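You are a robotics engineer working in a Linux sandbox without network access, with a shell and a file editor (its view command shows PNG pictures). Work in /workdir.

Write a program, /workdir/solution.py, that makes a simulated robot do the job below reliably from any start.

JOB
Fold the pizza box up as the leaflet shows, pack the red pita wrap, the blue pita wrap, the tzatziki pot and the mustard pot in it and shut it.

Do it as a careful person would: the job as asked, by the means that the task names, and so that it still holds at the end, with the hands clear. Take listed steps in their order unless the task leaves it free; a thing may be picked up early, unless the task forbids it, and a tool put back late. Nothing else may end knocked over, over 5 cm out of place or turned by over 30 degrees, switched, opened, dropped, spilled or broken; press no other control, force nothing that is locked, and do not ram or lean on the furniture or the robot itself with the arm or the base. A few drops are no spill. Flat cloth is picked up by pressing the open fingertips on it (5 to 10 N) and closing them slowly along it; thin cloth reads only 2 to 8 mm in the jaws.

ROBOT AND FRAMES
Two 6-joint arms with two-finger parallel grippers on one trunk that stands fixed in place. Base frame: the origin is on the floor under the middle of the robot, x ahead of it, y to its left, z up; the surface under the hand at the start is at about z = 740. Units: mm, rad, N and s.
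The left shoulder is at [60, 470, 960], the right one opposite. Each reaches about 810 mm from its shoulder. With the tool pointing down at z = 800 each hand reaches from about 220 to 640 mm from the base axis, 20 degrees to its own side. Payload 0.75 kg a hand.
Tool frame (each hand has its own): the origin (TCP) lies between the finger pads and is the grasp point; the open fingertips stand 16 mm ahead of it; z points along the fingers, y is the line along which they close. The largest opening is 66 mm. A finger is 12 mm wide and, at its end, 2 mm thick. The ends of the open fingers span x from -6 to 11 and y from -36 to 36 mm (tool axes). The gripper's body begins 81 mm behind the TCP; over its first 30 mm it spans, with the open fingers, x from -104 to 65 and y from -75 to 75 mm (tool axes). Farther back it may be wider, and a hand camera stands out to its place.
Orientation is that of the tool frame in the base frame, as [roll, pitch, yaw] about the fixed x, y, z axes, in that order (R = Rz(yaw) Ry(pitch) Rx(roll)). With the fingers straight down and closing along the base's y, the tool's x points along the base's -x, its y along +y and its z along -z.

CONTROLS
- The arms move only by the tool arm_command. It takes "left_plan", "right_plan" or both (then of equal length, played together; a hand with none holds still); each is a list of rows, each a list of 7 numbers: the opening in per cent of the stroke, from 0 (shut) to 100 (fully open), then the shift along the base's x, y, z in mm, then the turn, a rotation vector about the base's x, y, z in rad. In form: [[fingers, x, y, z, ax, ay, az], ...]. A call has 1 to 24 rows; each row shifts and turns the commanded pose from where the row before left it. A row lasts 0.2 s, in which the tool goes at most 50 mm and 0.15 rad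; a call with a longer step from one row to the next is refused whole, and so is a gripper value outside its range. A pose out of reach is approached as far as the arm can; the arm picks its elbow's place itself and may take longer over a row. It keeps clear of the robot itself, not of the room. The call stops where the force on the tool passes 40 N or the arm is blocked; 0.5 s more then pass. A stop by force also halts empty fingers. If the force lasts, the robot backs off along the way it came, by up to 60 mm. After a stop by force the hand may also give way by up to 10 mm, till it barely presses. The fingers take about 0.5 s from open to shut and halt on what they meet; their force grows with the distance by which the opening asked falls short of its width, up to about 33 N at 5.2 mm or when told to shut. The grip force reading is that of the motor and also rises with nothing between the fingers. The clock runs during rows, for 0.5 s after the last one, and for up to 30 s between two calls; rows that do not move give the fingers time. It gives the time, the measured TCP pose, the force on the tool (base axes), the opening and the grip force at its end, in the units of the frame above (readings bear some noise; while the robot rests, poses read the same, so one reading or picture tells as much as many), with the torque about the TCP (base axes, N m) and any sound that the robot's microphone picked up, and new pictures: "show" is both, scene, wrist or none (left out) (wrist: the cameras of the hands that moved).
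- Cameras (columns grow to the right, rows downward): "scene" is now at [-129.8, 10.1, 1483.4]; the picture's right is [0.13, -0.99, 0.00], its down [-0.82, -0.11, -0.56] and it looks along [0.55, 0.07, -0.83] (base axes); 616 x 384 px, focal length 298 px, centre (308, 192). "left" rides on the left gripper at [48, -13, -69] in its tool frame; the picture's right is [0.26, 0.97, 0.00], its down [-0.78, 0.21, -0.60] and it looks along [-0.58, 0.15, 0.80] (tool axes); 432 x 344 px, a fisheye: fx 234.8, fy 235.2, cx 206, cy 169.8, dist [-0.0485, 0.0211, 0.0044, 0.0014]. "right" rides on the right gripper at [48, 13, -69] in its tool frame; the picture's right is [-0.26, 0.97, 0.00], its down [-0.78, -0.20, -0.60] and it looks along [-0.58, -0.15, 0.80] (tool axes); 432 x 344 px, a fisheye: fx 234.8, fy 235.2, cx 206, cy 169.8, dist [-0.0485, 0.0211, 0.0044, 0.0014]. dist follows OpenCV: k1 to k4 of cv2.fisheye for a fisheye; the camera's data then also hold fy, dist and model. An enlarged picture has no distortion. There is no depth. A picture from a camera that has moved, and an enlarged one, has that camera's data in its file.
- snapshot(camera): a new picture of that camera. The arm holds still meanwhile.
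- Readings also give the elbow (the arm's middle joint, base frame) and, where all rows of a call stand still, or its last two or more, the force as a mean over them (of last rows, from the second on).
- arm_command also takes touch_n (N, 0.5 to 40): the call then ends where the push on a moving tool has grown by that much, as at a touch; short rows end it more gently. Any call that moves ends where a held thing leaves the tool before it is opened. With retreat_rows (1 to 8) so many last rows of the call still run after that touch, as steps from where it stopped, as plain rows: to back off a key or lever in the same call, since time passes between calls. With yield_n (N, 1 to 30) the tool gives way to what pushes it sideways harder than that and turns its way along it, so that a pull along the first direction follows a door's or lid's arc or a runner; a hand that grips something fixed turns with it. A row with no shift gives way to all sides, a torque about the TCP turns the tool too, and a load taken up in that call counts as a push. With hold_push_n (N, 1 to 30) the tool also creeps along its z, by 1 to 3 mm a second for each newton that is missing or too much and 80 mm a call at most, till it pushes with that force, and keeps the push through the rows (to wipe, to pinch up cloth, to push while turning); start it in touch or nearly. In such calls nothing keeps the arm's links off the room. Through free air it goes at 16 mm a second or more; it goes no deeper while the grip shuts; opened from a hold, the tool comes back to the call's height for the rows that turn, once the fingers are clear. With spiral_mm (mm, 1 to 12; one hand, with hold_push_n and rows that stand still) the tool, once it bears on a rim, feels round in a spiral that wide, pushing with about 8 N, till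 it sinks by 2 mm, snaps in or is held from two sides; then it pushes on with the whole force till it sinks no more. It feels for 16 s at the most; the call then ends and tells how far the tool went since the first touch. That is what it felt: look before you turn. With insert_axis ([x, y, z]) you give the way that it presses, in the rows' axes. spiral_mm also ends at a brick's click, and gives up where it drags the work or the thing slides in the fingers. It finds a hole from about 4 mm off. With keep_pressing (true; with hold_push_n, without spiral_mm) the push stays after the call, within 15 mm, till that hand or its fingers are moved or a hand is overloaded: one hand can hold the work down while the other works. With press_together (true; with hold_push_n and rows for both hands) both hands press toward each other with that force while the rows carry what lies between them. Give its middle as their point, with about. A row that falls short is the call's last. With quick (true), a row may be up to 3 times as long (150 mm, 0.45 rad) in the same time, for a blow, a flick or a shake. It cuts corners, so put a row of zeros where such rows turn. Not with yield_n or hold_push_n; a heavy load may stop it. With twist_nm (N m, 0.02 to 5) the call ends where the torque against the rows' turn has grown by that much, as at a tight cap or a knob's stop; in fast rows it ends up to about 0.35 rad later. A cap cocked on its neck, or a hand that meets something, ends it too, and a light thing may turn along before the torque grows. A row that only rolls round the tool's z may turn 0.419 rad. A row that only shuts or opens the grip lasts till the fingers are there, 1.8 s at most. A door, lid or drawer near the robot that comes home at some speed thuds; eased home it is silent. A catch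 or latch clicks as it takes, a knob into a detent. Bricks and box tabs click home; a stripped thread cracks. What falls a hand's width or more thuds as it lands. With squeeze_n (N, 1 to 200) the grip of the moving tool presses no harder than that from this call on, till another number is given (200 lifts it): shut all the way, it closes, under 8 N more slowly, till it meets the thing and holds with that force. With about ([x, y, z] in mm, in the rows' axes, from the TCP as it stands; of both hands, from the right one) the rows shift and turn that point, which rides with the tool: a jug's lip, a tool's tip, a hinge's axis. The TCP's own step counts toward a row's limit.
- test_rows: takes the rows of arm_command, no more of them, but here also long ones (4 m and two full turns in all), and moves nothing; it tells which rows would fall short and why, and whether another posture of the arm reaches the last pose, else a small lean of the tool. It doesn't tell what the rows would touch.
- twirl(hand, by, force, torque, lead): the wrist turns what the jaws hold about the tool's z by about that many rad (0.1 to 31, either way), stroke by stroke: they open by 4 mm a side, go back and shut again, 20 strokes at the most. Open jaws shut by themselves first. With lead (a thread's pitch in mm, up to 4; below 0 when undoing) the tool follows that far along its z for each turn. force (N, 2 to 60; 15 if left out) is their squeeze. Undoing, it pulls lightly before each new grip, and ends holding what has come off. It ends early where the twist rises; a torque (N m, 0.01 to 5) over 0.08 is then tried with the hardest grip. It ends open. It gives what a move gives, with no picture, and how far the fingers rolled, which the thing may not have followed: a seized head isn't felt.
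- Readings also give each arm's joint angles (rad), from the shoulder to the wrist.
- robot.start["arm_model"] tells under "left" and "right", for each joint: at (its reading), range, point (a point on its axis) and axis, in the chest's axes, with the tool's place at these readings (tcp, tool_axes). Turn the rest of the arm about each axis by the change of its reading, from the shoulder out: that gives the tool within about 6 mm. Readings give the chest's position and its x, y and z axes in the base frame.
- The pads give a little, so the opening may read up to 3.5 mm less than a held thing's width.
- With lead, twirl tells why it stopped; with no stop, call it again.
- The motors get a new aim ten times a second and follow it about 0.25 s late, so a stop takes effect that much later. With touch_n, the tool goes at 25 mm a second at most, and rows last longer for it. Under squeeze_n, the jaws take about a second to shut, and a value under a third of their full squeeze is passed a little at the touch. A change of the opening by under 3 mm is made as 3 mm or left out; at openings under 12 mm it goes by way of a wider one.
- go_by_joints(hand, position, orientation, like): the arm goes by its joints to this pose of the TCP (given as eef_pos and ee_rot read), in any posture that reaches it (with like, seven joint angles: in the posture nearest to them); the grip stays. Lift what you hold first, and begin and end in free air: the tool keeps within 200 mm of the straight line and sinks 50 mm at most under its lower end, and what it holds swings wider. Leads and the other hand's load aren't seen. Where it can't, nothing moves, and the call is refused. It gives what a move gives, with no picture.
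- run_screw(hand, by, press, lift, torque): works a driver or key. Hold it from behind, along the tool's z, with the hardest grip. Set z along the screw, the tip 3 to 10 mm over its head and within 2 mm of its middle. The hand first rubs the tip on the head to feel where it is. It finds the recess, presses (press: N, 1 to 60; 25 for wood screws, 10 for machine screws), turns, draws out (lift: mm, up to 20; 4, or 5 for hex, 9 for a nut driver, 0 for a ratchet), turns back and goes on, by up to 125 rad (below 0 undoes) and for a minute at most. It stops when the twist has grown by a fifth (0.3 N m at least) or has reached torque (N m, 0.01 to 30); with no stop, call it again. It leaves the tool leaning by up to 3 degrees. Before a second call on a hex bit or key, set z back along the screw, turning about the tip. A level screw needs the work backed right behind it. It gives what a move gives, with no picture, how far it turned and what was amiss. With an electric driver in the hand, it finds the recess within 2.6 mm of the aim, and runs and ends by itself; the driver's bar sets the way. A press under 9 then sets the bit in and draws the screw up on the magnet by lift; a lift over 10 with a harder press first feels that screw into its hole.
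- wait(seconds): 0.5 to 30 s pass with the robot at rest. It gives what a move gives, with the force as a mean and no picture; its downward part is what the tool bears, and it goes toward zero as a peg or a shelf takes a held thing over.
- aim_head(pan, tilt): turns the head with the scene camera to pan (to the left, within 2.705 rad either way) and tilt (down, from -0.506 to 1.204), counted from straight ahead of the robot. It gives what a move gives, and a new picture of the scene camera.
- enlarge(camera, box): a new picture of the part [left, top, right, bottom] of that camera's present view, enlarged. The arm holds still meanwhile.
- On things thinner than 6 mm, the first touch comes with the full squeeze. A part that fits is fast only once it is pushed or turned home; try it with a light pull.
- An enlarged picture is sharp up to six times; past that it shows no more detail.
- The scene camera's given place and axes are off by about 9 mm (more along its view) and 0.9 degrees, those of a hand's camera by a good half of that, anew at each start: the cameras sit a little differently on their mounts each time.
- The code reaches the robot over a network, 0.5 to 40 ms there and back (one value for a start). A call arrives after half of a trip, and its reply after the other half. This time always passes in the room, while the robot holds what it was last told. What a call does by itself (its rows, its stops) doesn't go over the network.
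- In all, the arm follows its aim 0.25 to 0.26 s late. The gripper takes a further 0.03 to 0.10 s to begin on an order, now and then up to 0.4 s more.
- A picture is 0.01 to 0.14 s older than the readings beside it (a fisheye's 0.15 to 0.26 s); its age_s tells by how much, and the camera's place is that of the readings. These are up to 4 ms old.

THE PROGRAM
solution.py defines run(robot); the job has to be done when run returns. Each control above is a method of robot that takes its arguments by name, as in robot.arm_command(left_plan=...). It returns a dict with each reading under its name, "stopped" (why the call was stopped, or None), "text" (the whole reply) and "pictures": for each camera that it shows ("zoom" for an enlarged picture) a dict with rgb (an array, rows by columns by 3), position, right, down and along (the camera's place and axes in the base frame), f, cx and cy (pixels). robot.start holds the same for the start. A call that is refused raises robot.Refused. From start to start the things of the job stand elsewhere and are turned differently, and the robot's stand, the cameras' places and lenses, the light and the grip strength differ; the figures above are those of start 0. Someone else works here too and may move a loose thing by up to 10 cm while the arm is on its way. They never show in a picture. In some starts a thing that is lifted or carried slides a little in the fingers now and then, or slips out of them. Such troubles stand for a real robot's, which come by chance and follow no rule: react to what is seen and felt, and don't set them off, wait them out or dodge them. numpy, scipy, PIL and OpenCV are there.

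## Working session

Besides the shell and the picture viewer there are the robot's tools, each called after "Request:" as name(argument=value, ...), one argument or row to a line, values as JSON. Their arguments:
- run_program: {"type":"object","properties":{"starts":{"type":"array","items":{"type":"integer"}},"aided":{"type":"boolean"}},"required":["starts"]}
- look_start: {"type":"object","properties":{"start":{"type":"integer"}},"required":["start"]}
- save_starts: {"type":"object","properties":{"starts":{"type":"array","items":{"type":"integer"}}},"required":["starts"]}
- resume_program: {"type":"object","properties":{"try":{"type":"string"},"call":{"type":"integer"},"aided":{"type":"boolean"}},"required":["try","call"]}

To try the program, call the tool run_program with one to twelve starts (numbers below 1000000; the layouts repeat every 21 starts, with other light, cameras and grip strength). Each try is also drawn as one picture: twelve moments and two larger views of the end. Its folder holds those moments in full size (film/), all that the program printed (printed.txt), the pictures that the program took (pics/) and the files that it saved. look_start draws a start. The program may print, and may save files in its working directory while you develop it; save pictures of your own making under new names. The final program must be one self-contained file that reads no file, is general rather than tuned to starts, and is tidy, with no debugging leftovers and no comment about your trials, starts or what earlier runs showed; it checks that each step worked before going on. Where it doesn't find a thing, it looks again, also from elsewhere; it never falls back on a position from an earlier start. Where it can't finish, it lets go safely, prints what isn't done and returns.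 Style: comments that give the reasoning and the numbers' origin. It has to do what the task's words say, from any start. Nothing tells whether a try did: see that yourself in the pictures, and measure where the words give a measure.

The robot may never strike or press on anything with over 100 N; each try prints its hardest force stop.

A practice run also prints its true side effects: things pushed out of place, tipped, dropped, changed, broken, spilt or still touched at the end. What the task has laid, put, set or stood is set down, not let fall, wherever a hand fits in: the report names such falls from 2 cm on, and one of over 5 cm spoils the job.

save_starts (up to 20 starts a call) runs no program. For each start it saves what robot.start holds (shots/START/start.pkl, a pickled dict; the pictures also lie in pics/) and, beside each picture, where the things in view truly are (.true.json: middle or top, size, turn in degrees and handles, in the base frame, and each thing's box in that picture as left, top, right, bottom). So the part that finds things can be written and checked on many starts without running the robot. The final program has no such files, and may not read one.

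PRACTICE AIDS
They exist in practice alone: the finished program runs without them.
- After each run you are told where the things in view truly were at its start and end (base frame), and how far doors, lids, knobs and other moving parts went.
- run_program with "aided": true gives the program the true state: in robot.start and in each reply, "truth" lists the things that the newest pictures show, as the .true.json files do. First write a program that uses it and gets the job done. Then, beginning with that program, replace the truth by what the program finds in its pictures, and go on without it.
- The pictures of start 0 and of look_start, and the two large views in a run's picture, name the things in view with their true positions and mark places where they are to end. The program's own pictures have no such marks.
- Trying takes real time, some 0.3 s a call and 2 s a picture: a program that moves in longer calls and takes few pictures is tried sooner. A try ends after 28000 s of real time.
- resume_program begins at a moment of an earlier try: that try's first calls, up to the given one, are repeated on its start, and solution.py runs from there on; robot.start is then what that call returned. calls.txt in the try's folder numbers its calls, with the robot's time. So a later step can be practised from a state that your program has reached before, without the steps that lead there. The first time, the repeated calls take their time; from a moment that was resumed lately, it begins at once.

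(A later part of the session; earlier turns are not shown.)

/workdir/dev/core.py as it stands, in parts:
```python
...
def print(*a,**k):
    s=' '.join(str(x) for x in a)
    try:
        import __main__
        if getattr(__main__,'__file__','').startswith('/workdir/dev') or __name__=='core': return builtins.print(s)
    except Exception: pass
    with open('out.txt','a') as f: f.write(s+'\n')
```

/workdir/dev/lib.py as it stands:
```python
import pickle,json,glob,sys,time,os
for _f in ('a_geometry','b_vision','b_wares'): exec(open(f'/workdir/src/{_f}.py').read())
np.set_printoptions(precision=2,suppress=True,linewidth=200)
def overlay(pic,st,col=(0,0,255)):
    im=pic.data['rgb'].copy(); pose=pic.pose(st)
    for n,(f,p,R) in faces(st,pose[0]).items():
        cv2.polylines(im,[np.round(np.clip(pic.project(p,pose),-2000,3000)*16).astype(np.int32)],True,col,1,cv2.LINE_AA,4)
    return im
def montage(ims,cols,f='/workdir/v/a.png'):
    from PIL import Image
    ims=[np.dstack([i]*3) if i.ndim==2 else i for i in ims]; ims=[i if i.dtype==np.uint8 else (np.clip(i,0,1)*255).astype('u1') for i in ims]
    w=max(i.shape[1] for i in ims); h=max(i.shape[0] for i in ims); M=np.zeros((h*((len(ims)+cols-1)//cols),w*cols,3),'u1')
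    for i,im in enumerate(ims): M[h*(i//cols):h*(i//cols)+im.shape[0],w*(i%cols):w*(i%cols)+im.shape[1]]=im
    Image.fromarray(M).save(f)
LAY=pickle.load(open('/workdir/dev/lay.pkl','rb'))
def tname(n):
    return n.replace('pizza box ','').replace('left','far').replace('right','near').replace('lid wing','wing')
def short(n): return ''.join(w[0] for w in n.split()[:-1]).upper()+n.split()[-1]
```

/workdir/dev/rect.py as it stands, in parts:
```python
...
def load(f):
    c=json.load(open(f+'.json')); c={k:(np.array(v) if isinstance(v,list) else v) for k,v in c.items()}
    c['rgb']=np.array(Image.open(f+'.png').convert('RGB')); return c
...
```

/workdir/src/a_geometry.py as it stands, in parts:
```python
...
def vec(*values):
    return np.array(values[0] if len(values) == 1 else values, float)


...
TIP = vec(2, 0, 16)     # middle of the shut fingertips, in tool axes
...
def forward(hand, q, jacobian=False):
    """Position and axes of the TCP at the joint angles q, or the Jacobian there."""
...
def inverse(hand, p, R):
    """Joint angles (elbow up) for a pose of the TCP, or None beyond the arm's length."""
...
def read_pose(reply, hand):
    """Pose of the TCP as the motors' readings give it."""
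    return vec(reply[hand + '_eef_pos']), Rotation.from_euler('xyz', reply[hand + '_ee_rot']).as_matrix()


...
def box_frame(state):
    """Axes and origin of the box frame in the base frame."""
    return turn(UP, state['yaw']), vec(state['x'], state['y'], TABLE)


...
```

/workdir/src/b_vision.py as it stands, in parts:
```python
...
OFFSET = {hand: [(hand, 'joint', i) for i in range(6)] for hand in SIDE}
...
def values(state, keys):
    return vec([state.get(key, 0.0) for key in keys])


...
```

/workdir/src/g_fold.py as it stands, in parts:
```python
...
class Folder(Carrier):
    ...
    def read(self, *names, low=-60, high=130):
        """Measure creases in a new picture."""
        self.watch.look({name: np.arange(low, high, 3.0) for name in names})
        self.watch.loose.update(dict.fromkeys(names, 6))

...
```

View /workdir/v/a.png

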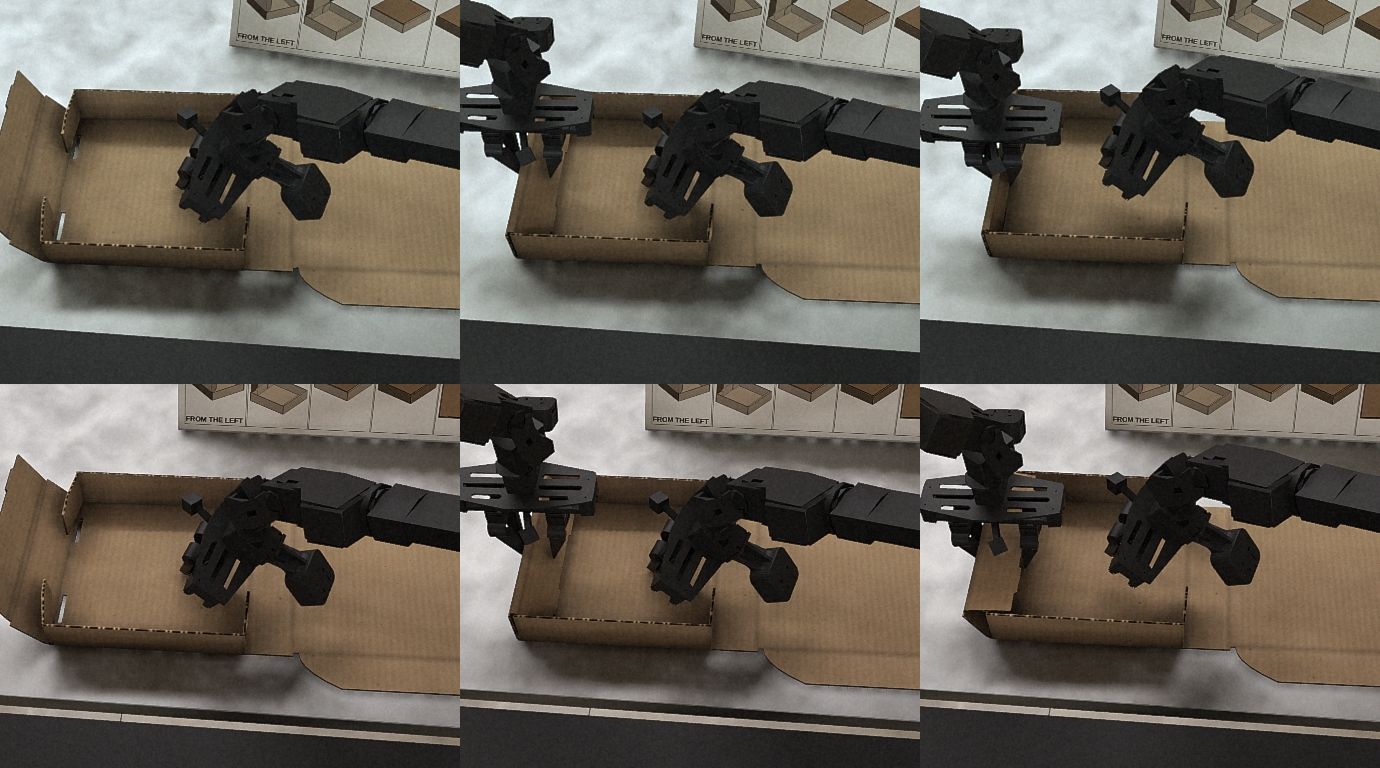

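```bash
cd /workdir && cat > dev/calls.py <<'E'
"""calls.py run start from to hand : tip in the box frame (state at first call), gap, force, truth angles"""
exec(open('/workdir/dev/lib.py').read())
np.set_printoptions(precision=1,suppress=True,linewidth=200)
r,s,a,b=map(int,sys.argv[1:5]); H=sys.argv[5:] or ['left']
L=pickle.load(open(f'/workdir/runs/{r:03d}_start{s}/log.pkl','rb')); st=L[a-1]['state']; BR,O=box_frame(st); print('box',vec(st['x'],st['y'],st['yaw']))
for i in range(a,min(b,len(L))+1):
    e=L[i-1]; R=e['r']; o=f"#{i} {e['name'][:5]}"
    if e['name'] in('arm_command','wait'):
      for h in H:
        p,M=forward(h,inverse(h,*read_pose(R,h))+values(st,OFFSET[h])); A=e['aim'][h]
        o+=f" tip{(p+M@TIP-O)@BR} lag{(A[0]-p)@BR} g={R[h+'_finger_gap']}/{A[2]:.0f} F{vec(R[h+'_wrist_force'])@BR}"
    for x in R.get('truth') or []:
        if 'now' in x and abs(x['now'])>4 and 'ear' not in x['name']: o+=f" {short(tname(x['name']))}={x['now']:.0f}"
        if x['name']=='pizza box': o+=f" box{x['centre']}t{x['tilt']}"
    print(' '.join((o+f" {R.get('heard') or ''} {(R.get('stopped') or '')[:60]}").split()))
E
python3 dev/calls.py 61 0 680 688; python3 dev/calls.py 61 13 459 467; python3 dev/calls.py 61 18 141 145 right; grep -n "low\|pinch\|open\|press\|down" runs/05[0-8]*/printed.txt | tail -12 | cut -c1-260
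```

```text
box [405.4 136.5   1.6]
#680 arm_c tip[ 0.9 96.3 24.3] lag[-0.8 -1. -1.8] g=29.0/29 F[ 2.1 -4. 6.7] box[401.0, 140.0, 741.0]t0 Wtop=98 Iwall=47 Fwall=88 Nside=90 Fside=90
#681 enlar box[401.0, 140.0, 741.0]t0 Wtop=98 Iwall=47 Fwall=88 Nside=90 Fside=90
#682 arm_c tip[ 1.6 90. 7.3] lag[-1.6 -0.5 -0.8] g=38.9/39 F[-3.4 2.4 4.2] box[401.0, 140.0, 741.0]t0 Iwall=44 Fwall=88 Wtop=97 Nside=90 Fside=90
#683 arm_c tip[ 1.9 89.7 7. ] lag[-1.9 -0.2 -0.5] g=38.9/39 F[-3.6 2.4 3.9] box[401.0, 140.0, 741.0]t0 Iwall=44 Fwall=88 Wtop=97 Fside=90 Nside=90
#684 arm_c tip[ 2.8 89.4 5.9] lag[-2.7 0. 0.6] g=8.2/0 F[-0.9 1.6 0.1] box[403.0, 125.0, 743.0]t0 Fwall=90 Iwall=109 Wtop=71 Nside=90 Fside=90
#685 enlar box[403.0, 125.0, 743.0]t0 Fwall=90 Iwall=109 Wtop=71 Nside=90 Fside=90
#686 wait tip[ 2.8 89.3 5.7] lag[-2.7 0.1 0.8] g=8.2/0 F[-2.2 1.5 0.3] box[403.0, 125.0, 743.0]t0 Fwall=90 Iwall=109 Wtop=72 Nside=90 Fside=90
#687 arm_c tip[ 2.8 89.1 5.7] lag[-2.7 0.3 0.8] g=24.4/26 F[-1.7 2.7 0.9] box[403.0, 132.0, 742.0]t0 Iwall=92 Fwall=88 Wtop=69 Nside=90 Fside=90
#688 arm_c tip[-0.4 91.8 74.4] lag[ 0.4 -2.3 2.1] g=25.4/26 F[ 0.5 0.1 -3.7] box[399.0, 140.0, 781.0]t14 Fwall=88 Iwall=89 Wtop=69 Bwall=6 Fside=90 Nside=90
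box [407.4 133.1   0.8]
#459 arm_c tip[ 0.1 92.9 24.9] lag[-0. 2.3 -2.4] g=29.6/29 F[-0.1 -3.7 7.2] box[408.0, 134.0, 741.0]t0 Wtop=97 Iwall=47 Fwall=88 Nside=90 Fside=90
#460 enlar box[408.0, 134.0, 741.0]t0 Wtop=97 Iwall=47 Fwall=88 Nside=90 Fside=90
#461 arm_c tip[ 0.6 86.5 8.7] lag[-0.5 2.8 -2.2] g=39.4/39 F[-2.9 0. 4. ] box[408.0, 134.0, 741.0]t0 Iwall=44 Fwall=88 Wtop=97 Nside=90 Fside=90
#462 arm_c tip[ 0.6 87.9 6.5] lag[-0.6 1.5 -0. ] g=44.1/39 F[-2.7 2.2 1.7] box[410.0, 125.0, 743.0]t1 Fwall=67 Iwall=42 Wtop=71 Nside=90 Fside=90
#463 arm_c tip[ 1.9 88.1 6.1] lag[-1.8 1.3 0.4] g=41.0/0 F[-0.6 0.2 0.8] box[410.0, 121.0, 744.0]t1 Fwall=64 Iwall=75 Wtop=45 Nside=90 Fside=90
#464 enlar box[410.0, 121.0, 744.0]t1 Fwall=64 Iwall=75 Wtop=45 Nside=90 Fside=90
#465 wait tip[ 1.9 88.2 5.8] lag[-1.8 1.3 0.7] g=40.6/0 F[-1. 0.5 1. ] box[410.0, 121.0, 744.0]t1 Fwall=64 Iwall=78 Wtop=41 Nside=90 Fside=90
#466 arm_c tip[ 1.9 88.1 5.8] lag[-1.8 1.3 0.7] g=39.4/26 F[-2.4 2. 1.3] box[410.0, 121.0, 743.0]t1 Fwall=64 Iwall=87 Wtop=33 Nside=90 Fside=90
#467 arm_c tip[-2.1 89.9 71.9] lag[ 2. -0.3 4.6] g=38.6/26 F[ 1. 0.3 -5.7] box[407.0, 124.0, 781.0]t18 Fwall=44 Iwall=95 Wtop=29 Nside=90 Fside=90 Bwall=10
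box [406.1  48.8 -18.5]
#141 enlar box[397.0, 43.0, 741.0]t0
#142 arm_c tip[ 30.4 -247.9 32.7] lag[-0.6 -2.2 -2.8] g=0.0/0 F[0.4 0.6 2.1] box[397.0, 43.0, 741.0]t0
#143 arm_c tip[ 29.1 -250.7 14.1] lag[0.6 0.6 0.8] g=0.0/0 F[1. 1.1 1.5] box[397.0, 43.0, 741.0]t0
#144 arm_c tip[ 29.7 -250.1 6.7] lag[ 0. 0.2 -3.7] g=0.0/0 F[-4.9 -5.9 12.9] box[398.0, 44.0, 741.0]t0
#145 arm_c tip[ 39.3 -230.1 7. ] lag[41.6 95. -4. ] g=0.0/0 F[1.5 2.1 0.6] box[402.0, 61.0, 741.0]t0 stopped in row 6 (right hand): the force on the tool passed
runs/051_start4/printed.txt:13:    s.pinch()
runs/051_start4/printed.txt:15:  File "solution.py", line 363, in pinch
runs/051_start4/printed.txt:16:    g.move(step=4,show='wrist',**{h:[Q(34,18),Q(39,11),Q(39)]}); s.rep('low',h)
runs/052_start4/printed.txt:13:    s.pinch()
runs/052_start4/printed.txt:15:  File "solution.py", line 365, in pinch
runs/052_start4/printed.txt:16:    r=g.move(step=3,show='wrist',**{h:[Q(gp+5),Q(gp,grip=0 if gp==10 else None)]+[Q(gp,grip=0 if gp==10 else None)]*2}); s.rep('pinch',h); print([l for l in r['text'].split('\n') if 'sound' in l or 'click' in l])
runs/058_start4/printed.txt:13:    s.travel(zs=(900,1010)[h=='right'],**{h:(to+UPV*50,R1,0)}); g.move(step=6,show='wrist',**{h:(to,R1,0)}); w=g.r[h+'_finger_gap']; print('down',w,g.pose(h)[0]-to,g.force(h))
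```

```bash
cd /workdir && for r in 052 053 054 055; do echo "-- $r"; cat runs/${r}_start4/out.txt runs/${r}_start4/printed.txt 2>/dev/null | grep -E "^ *[0-9.s ]*(low|pinch|open|press|down|flat) |Stopped|click" | sed -E 's/ +/ /g' | cut -c1-250 | tail -9; done; head -3 runs/061_start18/calls.txt | cut -c1-200; sed -n 146p runs/061_start18/calls.txt | cut -c1-300
```

```text
-- 052
flat #14 tip=[-0.5 94.4 43.6] F=[ 1.2 -1.4 6.2] gap=49.9 | Fwall=87 Iwall=12 LBear=88 LFear=89 Lside=90 RBear=86 RFear=90 Rside=90 Wtop=94 | box ([388.0, 110.0, 741.0], -180.0, 0)
down #15 tip=[ 0.4 94.6 23.9] F=[-0.3 -2. 8.6] gap=27.4 | Fwall=88 Iwall=49 LBear=88 LFear=90 Lside=90 RBear=86 RFear=90 Rside=90 Wtop=98 | box ([388.0, 110.0, 741.0], -180.0, 0)
low #16 tip=[ 1.9 88.1 9.3] F=[-2. 3.1 6.8] gap=38.4 | Fwall=88 Iwall=45 LBear=88 LFear=90 Lside=90 RBear=86 RFear=90 Rside=90 Wtop=97 | box ([387.0, 110.0, 741.0], 180.0, 0)
 r=g.move(step=3,show='wrist',**{h:[Q(gp+5),Q(gp,grip=0 if gp==10 else None)]+[Q(gp,grip=0 if gp==10 else None)]*2}); s.rep('pinch',h); print([l for l in r['text'].split('\n') if 'sound' in l or 'click' in l])
 raise Stopped(r['stopped'])
<run_path>.Stopped: stopped in row 4 (left hand): the held thing left the tool; the commanded pose is now the measured one
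-- 053
flat #14 tip=[-0.5 94.5 44.4] F=[ 1.3 -1.9 6.4] gap=50.1 | Fwall=86 Iwall=12 LBear=88 LFear=89 Lside=89 RBear=86 RFear=89 Rside=89 Wtop=93 | box ([387.0, 110.0, 741.0], -180.0, 0)
down #15 tip=[-0.5 94.2 24.4] F=[-0.1 -3.6 7.2] gap=27.8 | Fwall=88 Iwall=48 LBear=88 LFear=90 Lside=90 RBear=86 RFear=90 Rside=90 Wtop=97 | box ([387.0, 110.0, 741.0], -180.0, 0)
low #16 tip=[ 1.3 88. 8.5] F=[-3.4 1.9 5. ] gap=38.6 | Fwall=88 Iwall=45 LBear=88 LFear=90 Lside=90 RBear=86 RFear=90 Rside=90 Wtop=97 | box ([387.0, 110.0, 741.0], 180.0, 0)
pinch #18 tip=[ 2. 88.4 6.2] F=[-1. 1.4 5.8] gap=8.2 | Fwall=90 Iwall=109 LBear=87 LFear=90 Lside=90 RBear=86 RFear=90 Rside=90 Wtop=71 | box ([387.0, 96.0, 742.0], 180.0, 0)
open #20 tip=[ 2.4 88.3 6.1] F=[ 2.6 -1.4 -0.1] gap=26.2 | Fwall=90 Iwall=109 LBear=87 LFear=90 Lside=90 RBear=86 RFear=90 Rside=90 Wtop=70 | box ([387.0, 96.0, 742.0], 180.0, 0)
-- 054
 raise Stopped(r['stopped'])
<run_path>.Stopped: right hand : row 3 (row 3: the arm would meet the robot's body; short by 4.0 mm and 0.0 rad)
-- 055
1 3.1 s arm_command
2 4.2 s aim_head
3 4.3 s enlarge
146 218.1 s arm_command
```

```bash
cd /workdir && for a in 160 176 192; do python3 dev/calls.py 61 18 $a $((a+1)) left right; done | cut -c1-250; python3 - <<'E'
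exec(open('/workdir/dev/lib.py').read())
L=pickle.load(open(f'/workdir/runs/061_start18/log.pkl','rb'))
print(np.array(L[144]['kw']['right_plan'])[:7,1:4].round(1).tolist()); print(L[143]['r']['right_ee_rot'],L[144]['r']['right_joint angles'] if 'right_joint angles' in L[144]['r'] else L[144]['r'].keys())
montage([L[k]['r']['pictures']['zoom']['rgb'] for k in (140,156)],2)
E
```

```text
box [410.5  66.6 -15.8]
#160 arm_c tip[ 0.9 30. 5.2] lag[-0.8 -0.1 -2.2] g=0.0/0 F[ 0.3 -1. 10.8] tip[ 70.2 -218.4 7.1] lag[-0.2 -1.5 -4.1] g=0.0/0 F[1.1 1.9 6.3] box[402.0, 61.0, 741.0]t0
#161 arm_c tip[-1.4 35.7 6.5] lag[-28.5 68.4 -3.5] g=0.0/0 F[-3.8 2.5 0.7] tip[ 72.5 -213.3 6.6] lag[32.9 96. -3.7] g=0.0/0 F[-0.1 -0. 6.4] box[402.0, 66.0, 742.0]t0 stopped in row 4 (right hand): the force on the tool passed
box [410.7  71.1 -14.9]
#176 arm_c tip[ 0.4 31.5 5.2] lag[-0.4 -1.5 -2.3] g=0.0/0 F[-1.5 0.1 3.2] tip[ 70.3 -219.9 7.3] lag[-0.3 -0. -4.4] g=0.0/0 F[-1.3 -2.1 8.8] box[404.0, 67.0, 741.0]t0
#177 arm_c tip[-1.2 36.3 6.4] lag[-26.2 63.9 -3.4] g=0.0/0 F[-3.2 2.6 0.1] tip[ 72.9 -215.3 6.9] lag[31.5 91.9 -4. ] g=0.0/0 F[-0.9 0.5 5.3] box[404.0, 71.0, 742.0]t0 stopped in row 3 (right hand): the force on the tool passed
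box [412.4  76.2 -14. ]
#192 arm_c tip[ 0.5 30.5 5.1] lag[-0.4 -0.5 -2.2] g=0.0/0 F[ 0.2 -1.5 5.1] tip[ 71.3 -217.5 7.7] lag[-1.2 -2.4 -4.7] g=0.0/0 F[1.7 1.5 2.3] box[405.0, 71.0, 741.0]t0
#193 arm_c tip[-23. 95. 5.4] lag[-3.1 0.3 -2.5] g=0.0/0 F[ 2.3 -3.4 8.5] tip[ 106.2 -133.9 6.8] lag[-3.8 3.6 -3.9] g=0.0/0 F[-1.4 -4.8 4.7] box[414.0, 134.0, 741.0]t0
[[2.0, 3.7, -5.6], [4.3, 3.9, -0.2], [4.3, 3.9, -0.2], [4.3, 3.9, -0.2], [3.5, 3.3, -0.2], [3.5, 3.3, -0.2], [3.5, 3.3, -0.2]]
[3.096, 0.321, -1.546] [0.609, 0.52, 0.0, 1.998, 0.565, 0.559, -1.457]
```

View /workdir/v/a.png

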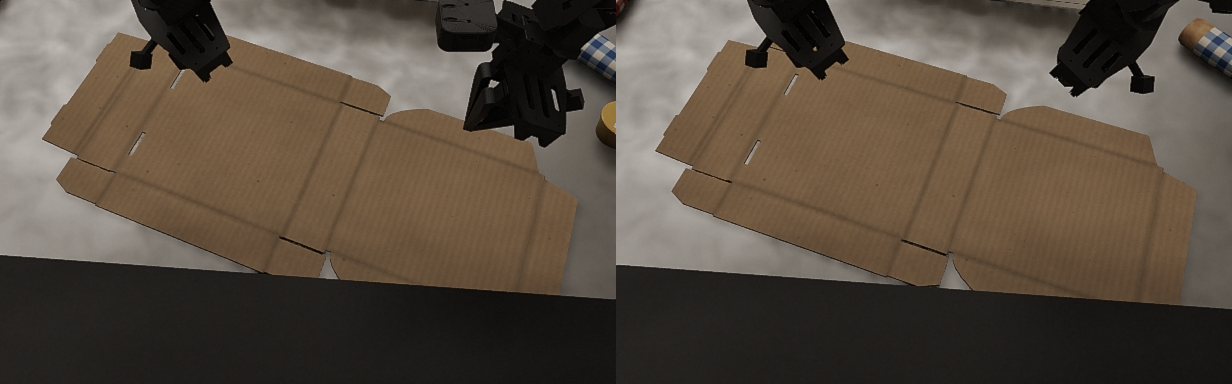

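```bash
cd /workdir; wc -l src/*; cat src/a_geometry.py
```

```text
  208 src/a_geometry.py
  246 src/b_vision.py
  107 src/b_wares.py
  171 src/c_arms.py
  105 src/d_watch.py
  148 src/e_bench.py
  231 src/f_carry.py
  403 src/g_fold.py
   33 src/h_run.py
    8 src/x_collect.py
   38 src/z_debug.py
 1698 total
"""Fold a pizza box as its leaflet shows, pack two wraps and two pots in it and shut it.

Units are mm, N and s. Angles of creases and of the tool are in degrees, joint angles and
rotation vectors in rad.

The box frame has its origin on the table under the middle of the box's floor. Y points to
the front wall and X to the far side; the box is worked on with X along the robot's x.
"""
from collections import namedtuple
from itertools import product

import cv2
import numpy as np
from scipy.ndimage import map_coordinates
from scipy.optimize import least_squares
from scipy.spatial.transform import Rotation


# ------------------------------------------------------------------------------ geometry

def vec(*values):
    return np.array(values[0] if len(values) == 1 else values, float)


rad, deg, norm = np.radians, np.degrees, np.linalg.norm
EX, EY, UP = np.eye(3)
TABLE = 740.0


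def unit(v):
    return vec(v) / norm(v)


def rot(v):
    """Matrix of a rotation vector."""
    return cv2.Rodrigues(vec(v))[0]


def rotvec(R):
    return Rotation.from_matrix(R).as_rotvec()


def turn(axis, degrees):
    return rot(axis * rad(degrees))


def axes(z, y):
    """Tool axes with the fingers along z, closing as nearly as possible along y."""
    z = unit(z)
    y = unit(y - z * (z @ y))
    return np.stack([np.cross(y, z), y, z], 1)


def tool(closing, lean=(1, 0), tilt=0):
    """Tool axes with the fingers pointing down and, by tilt, in the level direction lean."""
    z = unit([*lean, 0]) * np.sin(rad(tilt)) - UP * np.cos(rad(tilt))
    return axes(z, vec(*closing, 0))


def leaning(lean, tilt):
    """As tool, with the jaws closing across the lean and the hand's bulky side uppermost."""
    return tool((-lean[1], lean[0]), lean, tilt)


# ------------------------------------------------------------------------------ the arms

SIDE = {'left': 1, 'right': -1}
SHOULDER = {hand: vec(60, 470 * side, 960) for hand, side in SIDE.items()}
# Link lengths and joint ranges as robot.start["arm_model"] gives them.
UPPER_ARM, ELBOW_OFFSET, FOREARM, HAND = 300.0, 59.55, 300.0, 199.7
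JOINT_MIN = vec(-3.054, -1.815, 0.035, -3.054, -1.832, -3.054)
JOINT_MAX = vec(3.054, 1.221, 3.106, 3.054, 2.199, 3.054)
LINK_TO_TOOL = vec([0, 0, 1], [0, 1, 0], [-1, 0, 0])
STROKE = 66.0
TIP = vec(2, 0, 16)     # middle of the shut fingertips, in tool axes
# Corners of the gripper's body, of its camera bracket and of the wrist, in tool axes.
HAND_CORNERS = vec([(x, y, z) for x in (-30, 30) for y in (-75, 75) for z in (-66, -100)]
                   + [(x, y, z) for x in (-112, 65) for y in (-25, 25) for z in (-80, -135)]
                   + [(x, y, -230) for x in (-32, 32) for y in (-32, 32)] + [TIP])


def forward(hand, q, jacobian=False):
    """Position and axes of the TCP at the joint angles q, or the Jacobian there."""
    s = -SIDE[hand]
    waist = rot(UP * s * q[0])
    elbow = SHOULDER[hand] + waist @ rot(EY * q[1]) @ vec(ELBOW_OFFSET, 0, UPPER_ARM)
    forearm = waist @ rot(EY * (q[1] + q[2] - np.pi / 2))
    wrist = elbow + forearm[:, 0] * FOREARM
    bent = forearm @ rot(EX * s * q[3]) @ rot(EY * q[4])
    p = wrist + bent[:, 0] * HAND
    if not jacobian:
        return p, bent @ rot(EX * s * q[5]) @ LINK_TO_TOOL
    about = vec(s * UP, waist[:, 1], waist[:, 1], s * forearm[:, 0], bent[:, 1], s * bent[:, 0])
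    at = vec(SHOULDER[hand], SHOULDER[hand], elbow, wrist, wrist, wrist)
    return np.c_[np.cross(about, p - at), about].T


def inverse(hand, p, R):
    """Joint angles (elbow up) for a pose of the TCP, or None beyond the arm's length."""
    s = -SIDE[hand]
    w = p - R[:, 2] * HAND - SHOULDER[hand]
    yaw, r, d = np.arctan2(w[1], w[0]), np.hypot(w[0], w[1]), norm(w)
    upper = np.hypot(UPPER_ARM, ELBOW_OFFSET)
    if d > upper + FOREARM - 0.5:
        return None
    rise = np.arctan2(w[2], r) + np.arccos((upper ** 2 + d * d - FOREARM ** 2) / (2 * upper * d))
    shoulder = np.pi / 2 - rise - np.arctan2(ELBOW_OFFSET, UPPER_ARM)
    pitch = np.arctan2(upper * np.sin(rise) - w[2], r - upper * np.cos(rise))
    M = (rot(UP * yaw) @ rot(EY * pitch)).T @ R @ LINK_TO_TOOL.T
    return vec(s * yaw, shoulder, pitch + np.pi / 2 - shoulder, s * np.arctan2(M[1, 0], -M[2, 0]),
               np.arccos(np.clip(M[0, 0], -1, 1)), s * np.arctan2(M[0, 1], M[0, 2]))


def slack(hand, p, R):
    """How far, in about rad, a pose is from a joint's limit, a stretched arm or a straight wrist."""
    q = inverse(hand, p, R)
    if q is None:
        return -9.0
    stretch = (590 - norm(p - R[:, 2] * HAND - SHOULDER[hand])) / 150
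    return min(stretch, (q - JOINT_MIN).min(), (JOINT_MAX - q).min(), q[4] - 0.2)


def surroundings(p, R):
    """By how much the hand keeps off the robot's platform, which reaches to x = 165 and z = 830,
    and off the strip along the table's back in which the leaflet stands, leaning backwards."""
    x, y, z = (HAND_CORNERS @ R.T + p).T
    return (np.maximum(x - 195, z - 880).min(),
            np.max([615 + 0.3 * (z - TABLE) - x, y - 200, -480 - y, z - 1030], 0).min())


def read_pose(reply, hand):
    """Pose of the TCP as the motors' readings give it."""
    return vec(reply[hand + '_eef_pos']), Rotation.from_euler('xyz', reply[hand + '_ee_rot']).as_matrix()


# ------------------------------------------------------------------------------ the blank

CARD = 3.2      # thickness
Panel = namedtuple('Panel', 'parent hinge out corners')


def blank_panels():
    """The blank's panels as measured flat: each with the panel it hangs on, a point of that
    crease, the direction from the crease to its free edge, and its corners."""
    def both(half):
        return half + [(-x, y) for x, y in half[::-1]]

    panels = {
        'floor': (None, (0, 0), (0, 1), both([(101.5, 106.5), (101.5, -106.5)])),
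        'front wall': ('floor', (0, 106.5), (0, 1), both([(103, 155.7), (103, 106.5)])),
        'wall top': ('front wall', (0, 155.7), (0, 1), both([(99.6, 162.4), (99.8, 155.7)])),
        'inner wall': ('wall top', (0, 162.4), (0, 1),
                       both([(40, 211), (41, 214), (73, 214), (74, 211), (96.5, 211), (99.6, 162.4)])),
        'back wall': ('floor', (0, -106.5), (0, -1), both([(103, -106.5), (103, -155.6)])),
        'lid': ('back wall', (0, -155.6), (0, -1), both([(98.3, -155.6), (98.3, -359.5)])),
        'lid flap': ('lid', (0, -358.6), (0, -1), both([(91.8, -358.6), (80.5, -400.5)]))}
    for side, s in (('far', 1), ('near', -1)):
        def mirror(corners):
            return [(s * x, y) for x, y in corners][::s]

        wall = side + ' side'
        panels[wall] = ('floor', (s * 101.5, 0), (s, 0),
                        mirror([(151.2, 104), (151.2, -104), (101.5, -104), (101.5, 104)]))
        panels[side + ' front ear'] = (wall, (s * 127, 103.3), (0, 1), mirror(
            [(105, 164.5), (140.5, 164.5), (149.7, 144), (149.7, 103.3), (104.7, 103.3)]))
        panels[side + ' back ear'] = (wall, (s * 127, -103.3), (0, -1), mirror(
            [(149.7, -103.3), (149.7, -141), (140.5, -161), (104.5, -161), (104.7, -103.3)]))
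        panels[side + ' wing'] = ('lid', (s * 97, -270), (s, 0), mirror(
            [(97, -162.5), (108, -167), (119, -178), (129, -193), (136.7, -208), (136.7, -337.5), (97, -352.5)]))
    return {name: Panel(parent, vec(*hinge, CARD / 2), vec(*out, 0), vec(corners))
            for name, (parent, hinge, out, corners) in panels.items()}


PANELS = blank_panels()
CREASES = [name for name in PANELS if name != 'floor']


def placed(name, angles):
    """Rotation and shift that take a panel from the flat blank to its place in the box frame.
    The angle "tipped" turns the whole box backwards about the back wall's crease."""
    panel = PANELS[name]
    if panel.parent is None:
        R, hinge = turn(EX, angles.get('tipped', 0)), PANELS['back wall'].hinge
        return R, hinge - R @ hinge
    R0, t0 = placed(panel.parent, angles)
    angle = angles.get(name, 0) + (angles.get('tipped', 0) if name == 'back wall' else 0)
    R = turn(vec(panel.out[1], -panel.out[0], 0), angle)
    return R0 @ R, R0 @ (panel.hinge - R @ panel.hinge) + t0


def box_frame(state):
    """Axes and origin of the box frame in the base frame."""
    return turn(UP, state['yaw']), vec(state['x'], state['y'], TABLE)


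def rim(corners, step=4):
    """Points along a clockwise polygon, its direction at each, and which are clear of a corner."""
    points, along, plain = [], [], []
    for a, b in zip(corners, np.roll(corners, -1, 0)):
        n = int(norm(b - a) / step) + 1
        points += [a + (b - a) * k / n for k in range(n)]
        along += [unit(b - a)] * n
        plain += [k > 0 for k in range(n)]
    flat = np.zeros(len(points))
    return np.c_[points, flat], np.c_[along, flat], np.array(plain)


RIMS = {name: rim(panel.corners) for name, panel in PANELS.items()}
```

```bash
cd /workdir; cat src/c_arms.py src/d_watch.py
```

```text
# ------------------------------------------------------------------------------ moving

class Setback(Exception):
    """A step went wrong in a way that another attempt may mend."""


class Stuck(Exception):
    """The job cannot be finished."""


# Where a hand is truly to be, its opening, and the force with which it is to push (a vector
# in the base frame). None keeps what was asked before.
Aim = namedtuple('Aim', 'p R gap push', defaults=(None,) * 4)
NO_PUSH = np.zeros(3)

# The joints as measured by loading them: stiffness in N m/rad, sag under the arm's own weight
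# in rad per metre of lever, and the dead band of their friction.
STIFFNESS = vec(190, 230, 200, 75, 200, 20)
SAG = rad(vec(0, 3.1, 0.8, 1.9, 4.5, 0))
DEAD_BAND = rad(vec(0.15, 0.42, 0.35, 0.2, 0.28, 0.1))
SHOULDER_DEAD_BAND = rad(1.475)     # more of it per metre of lever


class Arms:
    """Takes the hands to true poses. The rows of arm_command are relative to a command that the
    soft joints never quite reach, so that command is kept track of here and is set ahead of
    the aim by the sag, the friction and the give under the force wanted."""

    def __init__(self, robot, state):
        self.robot, self.state, self.reply = robot, state, robot.start
        self.clicks = 0
        self.aim, self.command, self.play = {}, {}, {}
        for hand in SIDE:
            self.aim[hand] = Aim(gap=min(self.gap(hand), STROKE))
            self.start_over(hand)
            self.command[hand] = self.command_for(hand, inverse(hand, *self.pose(hand)), NO_PUSH)

    def call(self, control, **arguments):
        try:
            reply = getattr(self.robot, control)(**arguments)
        except self.robot.Refused as refusal:
            raise Setback(f'{control} was refused: {refusal}')
        if 'left_eef_pos' in reply:
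            self.reply = reply
        self.clicks += str(reply.get('heard')).count('click')
        record(self, control, arguments, reply)  #D
        return reply

    def wait(self, seconds):
        self.call('wait', seconds=seconds)

    def gap(self, hand):
        return self.reply[hand + '_finger_gap']

    def pose(self, hand):
        """True pose of the TCP."""
        return forward(hand, inverse(hand, *read_pose(self.reply, hand)) + values(self.state, OFFSET[hand]))

    def lag(self, hand):
        return self.aim[hand].p - self.pose(hand)[0]

    def start_over(self, hand):
        """After a stop, the robot's command is where the hand stands."""
        self.aim[hand] = Aim(*self.pose(hand), self.aim[hand].gap, NO_PUSH)
        self.command[hand], self.play[hand] = read_pose(self.reply, hand), np.zeros(6)

    def trim(self, hand):
        """Put what a hand in free air is off its aim down to the command; the next row mends it."""
        (p, R), aim, (command_p, command_R) = self.pose(hand), self.aim[hand], self.command[hand]
        self.command[hand] = command_p + p - aim.p, R @ aim.R.T @ command_R

    def command_for(self, hand, q, push):
        J, R = forward(hand, q, jacobian=True), forward(hand, q)[1]
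        # The weight is taken to act 110 mm behind the TCP.
        lever = -(J[2] - 110 * np.cross(J[3:].T, R[:, 2])[:, 2]) / 1000
        band = DEAD_BAND + SHOULDER_DEAD_BAND * lever[1] * np.eye(6)[1]
        give = J[:3].T @ push / 1000 / STIFFNESS
        return forward(hand, q + give - SAG * lever + band * self.play[hand] - values(self.state, OFFSET[hand]))

    def rows_to(self, hand, goal, count):
        """Rows that take a hand in a straight line from its aim to the goal."""
        start, rows = self.aim[hand], []
        swing, q = rotvec(goal.R @ start.R.T), inverse(hand, start.p, start.R)
        for k in np.arange(1, count + 1) / count:
            before, q = q, inverse(hand, start.p + k * (goal.p - start.p), rot(k * swing) @ start.R)
            if q is None or before is None or (q < JOINT_MIN).any() or (q > JOINT_MAX).any() or norm(q - before) > 1.5:
                raise Setback(f'the {hand} hand cannot reach {goal.p.round()}')
            push = start.push + k * (goal.push - start.push)
            # A joint sticks on the side it last came from; under load it creeps off it.
            self.play[hand] = np.clip((q - before) / rad(0.04) if push.any()
                                      else self.play[hand] + (q - before) / rad(0.1), -1, 1)
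            (p0, R0), (p1, R1) = self.command[hand], self.command_for(hand, q, push)
            self.command[hand] = p1, R1
            rows.append(np.r_[100 * goal.gap / STROKE, p1 - p0, rotvec(R1 @ R0.T)])
        self.aim[hand] = goal
        return rows

    def plan(self, paths, step, swing):
        """Rows for each hand along its path of aims, at most step mm and swing rad a row."""
        rows = {hand: [] for hand in paths}
        for i in range(max(map(len, paths.values()))):
            goals, count = {}, 1
            for hand, path in paths.items():
                now = self.aim[hand]
                goal = Aim(*(old if new is None else new for old, new in zip(now, path[min(i, len(path) - 1)])))
                goals[hand] = goal._replace(gap=np.clip(goal.gap, 0, STROKE))
                needed = max(norm(goal.p - now.p) / step, norm(rotvec(goal.R @ now.R.T)) / swing,
                             norm(goal.push - now.push) / 6)
                count = max(count, int(np.ceil(needed - 1e-6)))
            for hand in paths:
                rows[hand] += self.rows_to(hand, goals[hand], count)
        # The corrections may have lengthened a row beyond the limit of 50 mm and 0.15 rad.
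        parts = np.max([[1 + int(max(norm(row[1:4]) / 49, norm(row[4:]) / 0.148)) for row in rows[hand]]
                        for hand in rows], 0)
        return {hand: [np.r_[row[0], row[1:] / n].tolist() for row, n in zip(rows[hand], parts) for _ in range(n)]
                for hand in rows}

    def move(self, paths, step=25, swing=0.1, **options):
        """Move one hand or both, each through its list of aims."""
        before = dict(self.aim), dict(self.command), dict(self.play)
        try:
            rows = self.plan(paths, step, swing)
        except Setback:
            self.aim, self.command, self.play = before
            raise
        for first in range(0, max(map(len, rows.values())), 24):
            plans = {hand + '_plan': rows[hand][first:first + 24] for hand in rows}
            reply = self.call('arm_command', **plans, **options)
            trouble = reply['stopped'] or ('out of reach' in reply['text'] and 'a pose was out of reach')
            if trouble:
                for hand in SIDE if 'force on the tool' in trouble else paths:
                    self.start_over(hand)
                raise Setback(trouble)

    def go(self, hand, *aims, **options):
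        self.move({hand: list(aims)}, **options)

    def lift(self, hand, by):
        self.go(hand, Aim(push=NO_PUSH), Aim(self.aim[hand].p + UP * by), step=12)

    def cross(self, goals, height, arrive=None):
        """Rise to the height over the table and go straight to above the goals, arriving at the
        same height or at another. The hand turns as its joints allow, not the shortest way."""
        paths = {}
        for hand, goal in goals.items():
            now = self.aim[hand]
            a, b = (vec(*p[:2], max(p[2], TABLE + z)) for p, z in ((now.p, height), (goal.p, arrive or height)))
            qa, qb = inverse(hand, a, now.R), inverse(hand, b, goal.R)
            if qa is None or qb is None:
                raise Setback(f'the {hand} hand cannot pass that high')
            count = 1 + int(max(np.abs(qb - qa).max() / 0.12, norm(b - a) / 35))
            paths[hand] = [Aim(a, push=NO_PUSH)] + [Aim(a + k * (b - a), forward(hand, qa + k * (qb - qa))[1], goal.gap)
                                                    for k in np.arange(1, count + 1) / count]
        self.move(paths, step=42, swing=0.14)

    def descend(self, goals):
        """Come straight down to the goals, mending the error twice on the way."""
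        self.move({hand: [Aim(goal.p + UP * dz, goal.R, goal.gap) for dz in (30, 26, 20, 15)]
                   for hand, goal in goals.items()}, step=42, swing=0.14)
        for hand in goals:
            self.trim(hand)
        self.move({hand: [goal._replace(push=NO_PUSH)] for hand, goal in goals.items()}, step=4)
        note(self, 'landed', *[(h, self.lag(h)) for h in goals if norm(self.lag(h)) > 2.5], quiet=True)  #D
        for hand in goals:
            self.trim(hand)

    def park(self, *hands, height=130):
        """Put hands where they hide nothing on the table from the scene camera."""
        self.cross({hand: Aim(vec(330, 470 * SIDE[hand], 950), tool((0, 1))) for hand in hands}, height)


# ------------------------------------------------------------------------------ watching

class Watch:
    """Keeps the state up to date with the cameras."""

    def __init__(self, arms):
        self.arms, self.state = arms, arms.state
        self.loose = {}     # for each crease that may have moved, by about how much
        self.scene = self.white = None
        self.hand_white = {}

    def aim_head(self, pan, tilt):
        self.scene = Picture('scene', self.arms.call('aim_head', pan=pan, tilt=tilt)['pictures']['scene'])
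        self.white = table_white(self.scene, self.state)

    def enlarged(self, points, margin):
        """A picture of the part of the scene that holds the points, with a margin in mm."""
        around = vec(points)[:, None] + margin * vec([1, 1, 0], [1, -1, 0], [-1, 1, 0], [-1, -1, 0])
        uv = self.scene.project(around.reshape(-1, 3), self.scene.pose(self.state))
        size = self.scene.size
        half = size / 2 * np.clip((np.ptp(uv, axis=0) / size).max(), 1 / 6, 1)     # sharp up to six times
        middle = np.clip((uv.min(0) + uv.max(0)) / 2, half, size - half)
        reply = self.arms.call('enlarge', camera='scene', box=[int(v) for v in (*(middle - half), *(middle + half))])
        return Picture('scene', reply['pictures']['zoom']).balance(self.white)

    def from_hand(self, hand):
        picture = Picture(hand, self.arms.call('snapshot', camera=hand)['pictures'][hand], self.arms.reply)
        return picture.balance(self.hand_white[hand]) if hand in self.hand_white else picture

    def table(self):
        return self.enlarged([(x, y, TABLE) for x in (200, 760) for y in (-560, 660)], 0)

    def box_picture(self):
        return self.enlarged(np.vstack([face[1] for face in faces(self.state, UP).values()]), 35)

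    def follow(self, picture, creases=()):
        """Fit the box to a picture, after reading off the creases named, each from its candidate
        angles. Keeps the result, and says so, only if most of the outline fits."""
        spread = {'x': 8, 'y': 8, 'yaw': 2, **self.loose}
        state, (share,) = fit([picture], self.state, spread, (16, 10, 6, 4, 3, 3))
        if creases:
            for name in 2 * list(creases):
                state[name] = crease_angle(picture, state, name, creases[name])
            state, (share,) = fit([picture], state, spread, (10, 6, 4, 3, 3))
        if share > 0.55:
            self.state.update(state)
        report(self, share, creases)  #D
        return share > 0.55

    def look(self, creases=(), yaws=range(-40, 41, 4)):
        """Bring the box's place up to date. If it is not where it was, search the whole table."""
        if not self.follow(self.box_picture(), creases):
            self.state.update(search_box(self.table(), self.state, [self.state['yaw'] + yaw for yaw in yaws]))
            if not self.follow(self.box_picture(), creases):
                raise Setback('the box is not to be seen as expected')

    def survey_poses(self, hand, count=14):
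        """Poses over the hand's part of the table, leaning and rolled every way so that each
        joint's offset shows, from which its camera sees much of the blank's outline."""
        start = self.arms.robot.start
        camera = Picture(hand, start['pictures'][hand], start)
        outline = np.vstack([points for name, (_, points, _) in faces(self.state, UP).items()
                             if name.endswith(('side', 'ear', 'wing', 'flap', 'inner wall'))])
        draw, poses = np.random.default_rng(0).uniform, []
        for roll in np.linspace(-110, 110, count):
            best = (0,)
            for _ in range(60):
                p = vec(draw(290, 540), draw(-20, 330) if hand == 'left' else draw(-300, 60), TABLE + draw(90, 190))
                out = unit((p - SHOULDER[hand]) * (1, 1, 0))
                across = np.cross(UP, out)
                R = axes(out * draw(-0.1, 0.8) + across * draw(-0.5, 0.5) - UP, across) @ turn(UP, roll)
                if min(slack(hand, p + UP * dz, R) for dz in (0, 40)) > 0.1 and min(surroundings(p, R)) > 0:
                    camera.joints = inverse(hand, p, R)
                    uv = camera.project(outline, camera.pose({}))
                    # The fingers hide most of the picture's lower half.
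                    best = max(best, (draw(0.6, 1) * (camera.shows(uv, 15) & (uv[:, 1] < 200)).sum(), p, R),
                               key=lambda entry: entry[0])
            if best[0]:
                poses.append(Aim(*best[1:], STROKE))
        return poses

    def survey(self):
        """Calibrate cameras and arms on the flat blank. It has to lie still meanwhile."""
        self.state.update(search_box(self.table(), self.state, range(-180, 180, 4)))
        arms, scene, views = self.arms, [self.box_picture()], []
        self.state.update(fit(scene, self.state, {'x': 10, 'y': 10, 'yaw': 3}, (25, 16, 10))[0])
        for hand in SIDE:
            pictures = []
            for pose in self.survey_poses(hand):
                arms.cross({hand: pose}, 130)
                arms.go(hand, pose, Aim(), Aim())
                pictures.append(self.from_hand(hand))
            arms.park(hand)
            self.hand_white[hand] = hand_white(pictures, self.state)
            views += [picture.balance(self.hand_white[hand]) for picture in pictures]
        scene.append(self.box_picture())
        state, shares = calibrate(scene, views, self.state)
        note(arms, 'survey', vec(shares).round(1), *[deg(values(state, OFFSET[h])) for h in SIDE])  #D
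        if min(shares[:2]) < 0.6 or np.percentile(shares[2:], 25) < 0.5:
            raise Setback('the pictures of the blank do not agree')
        self.state.update(state)
        for hand in SIDE:
            arms.aim[hand] = Aim(*arms.pose(hand), *arms.aim[hand][2:])
```

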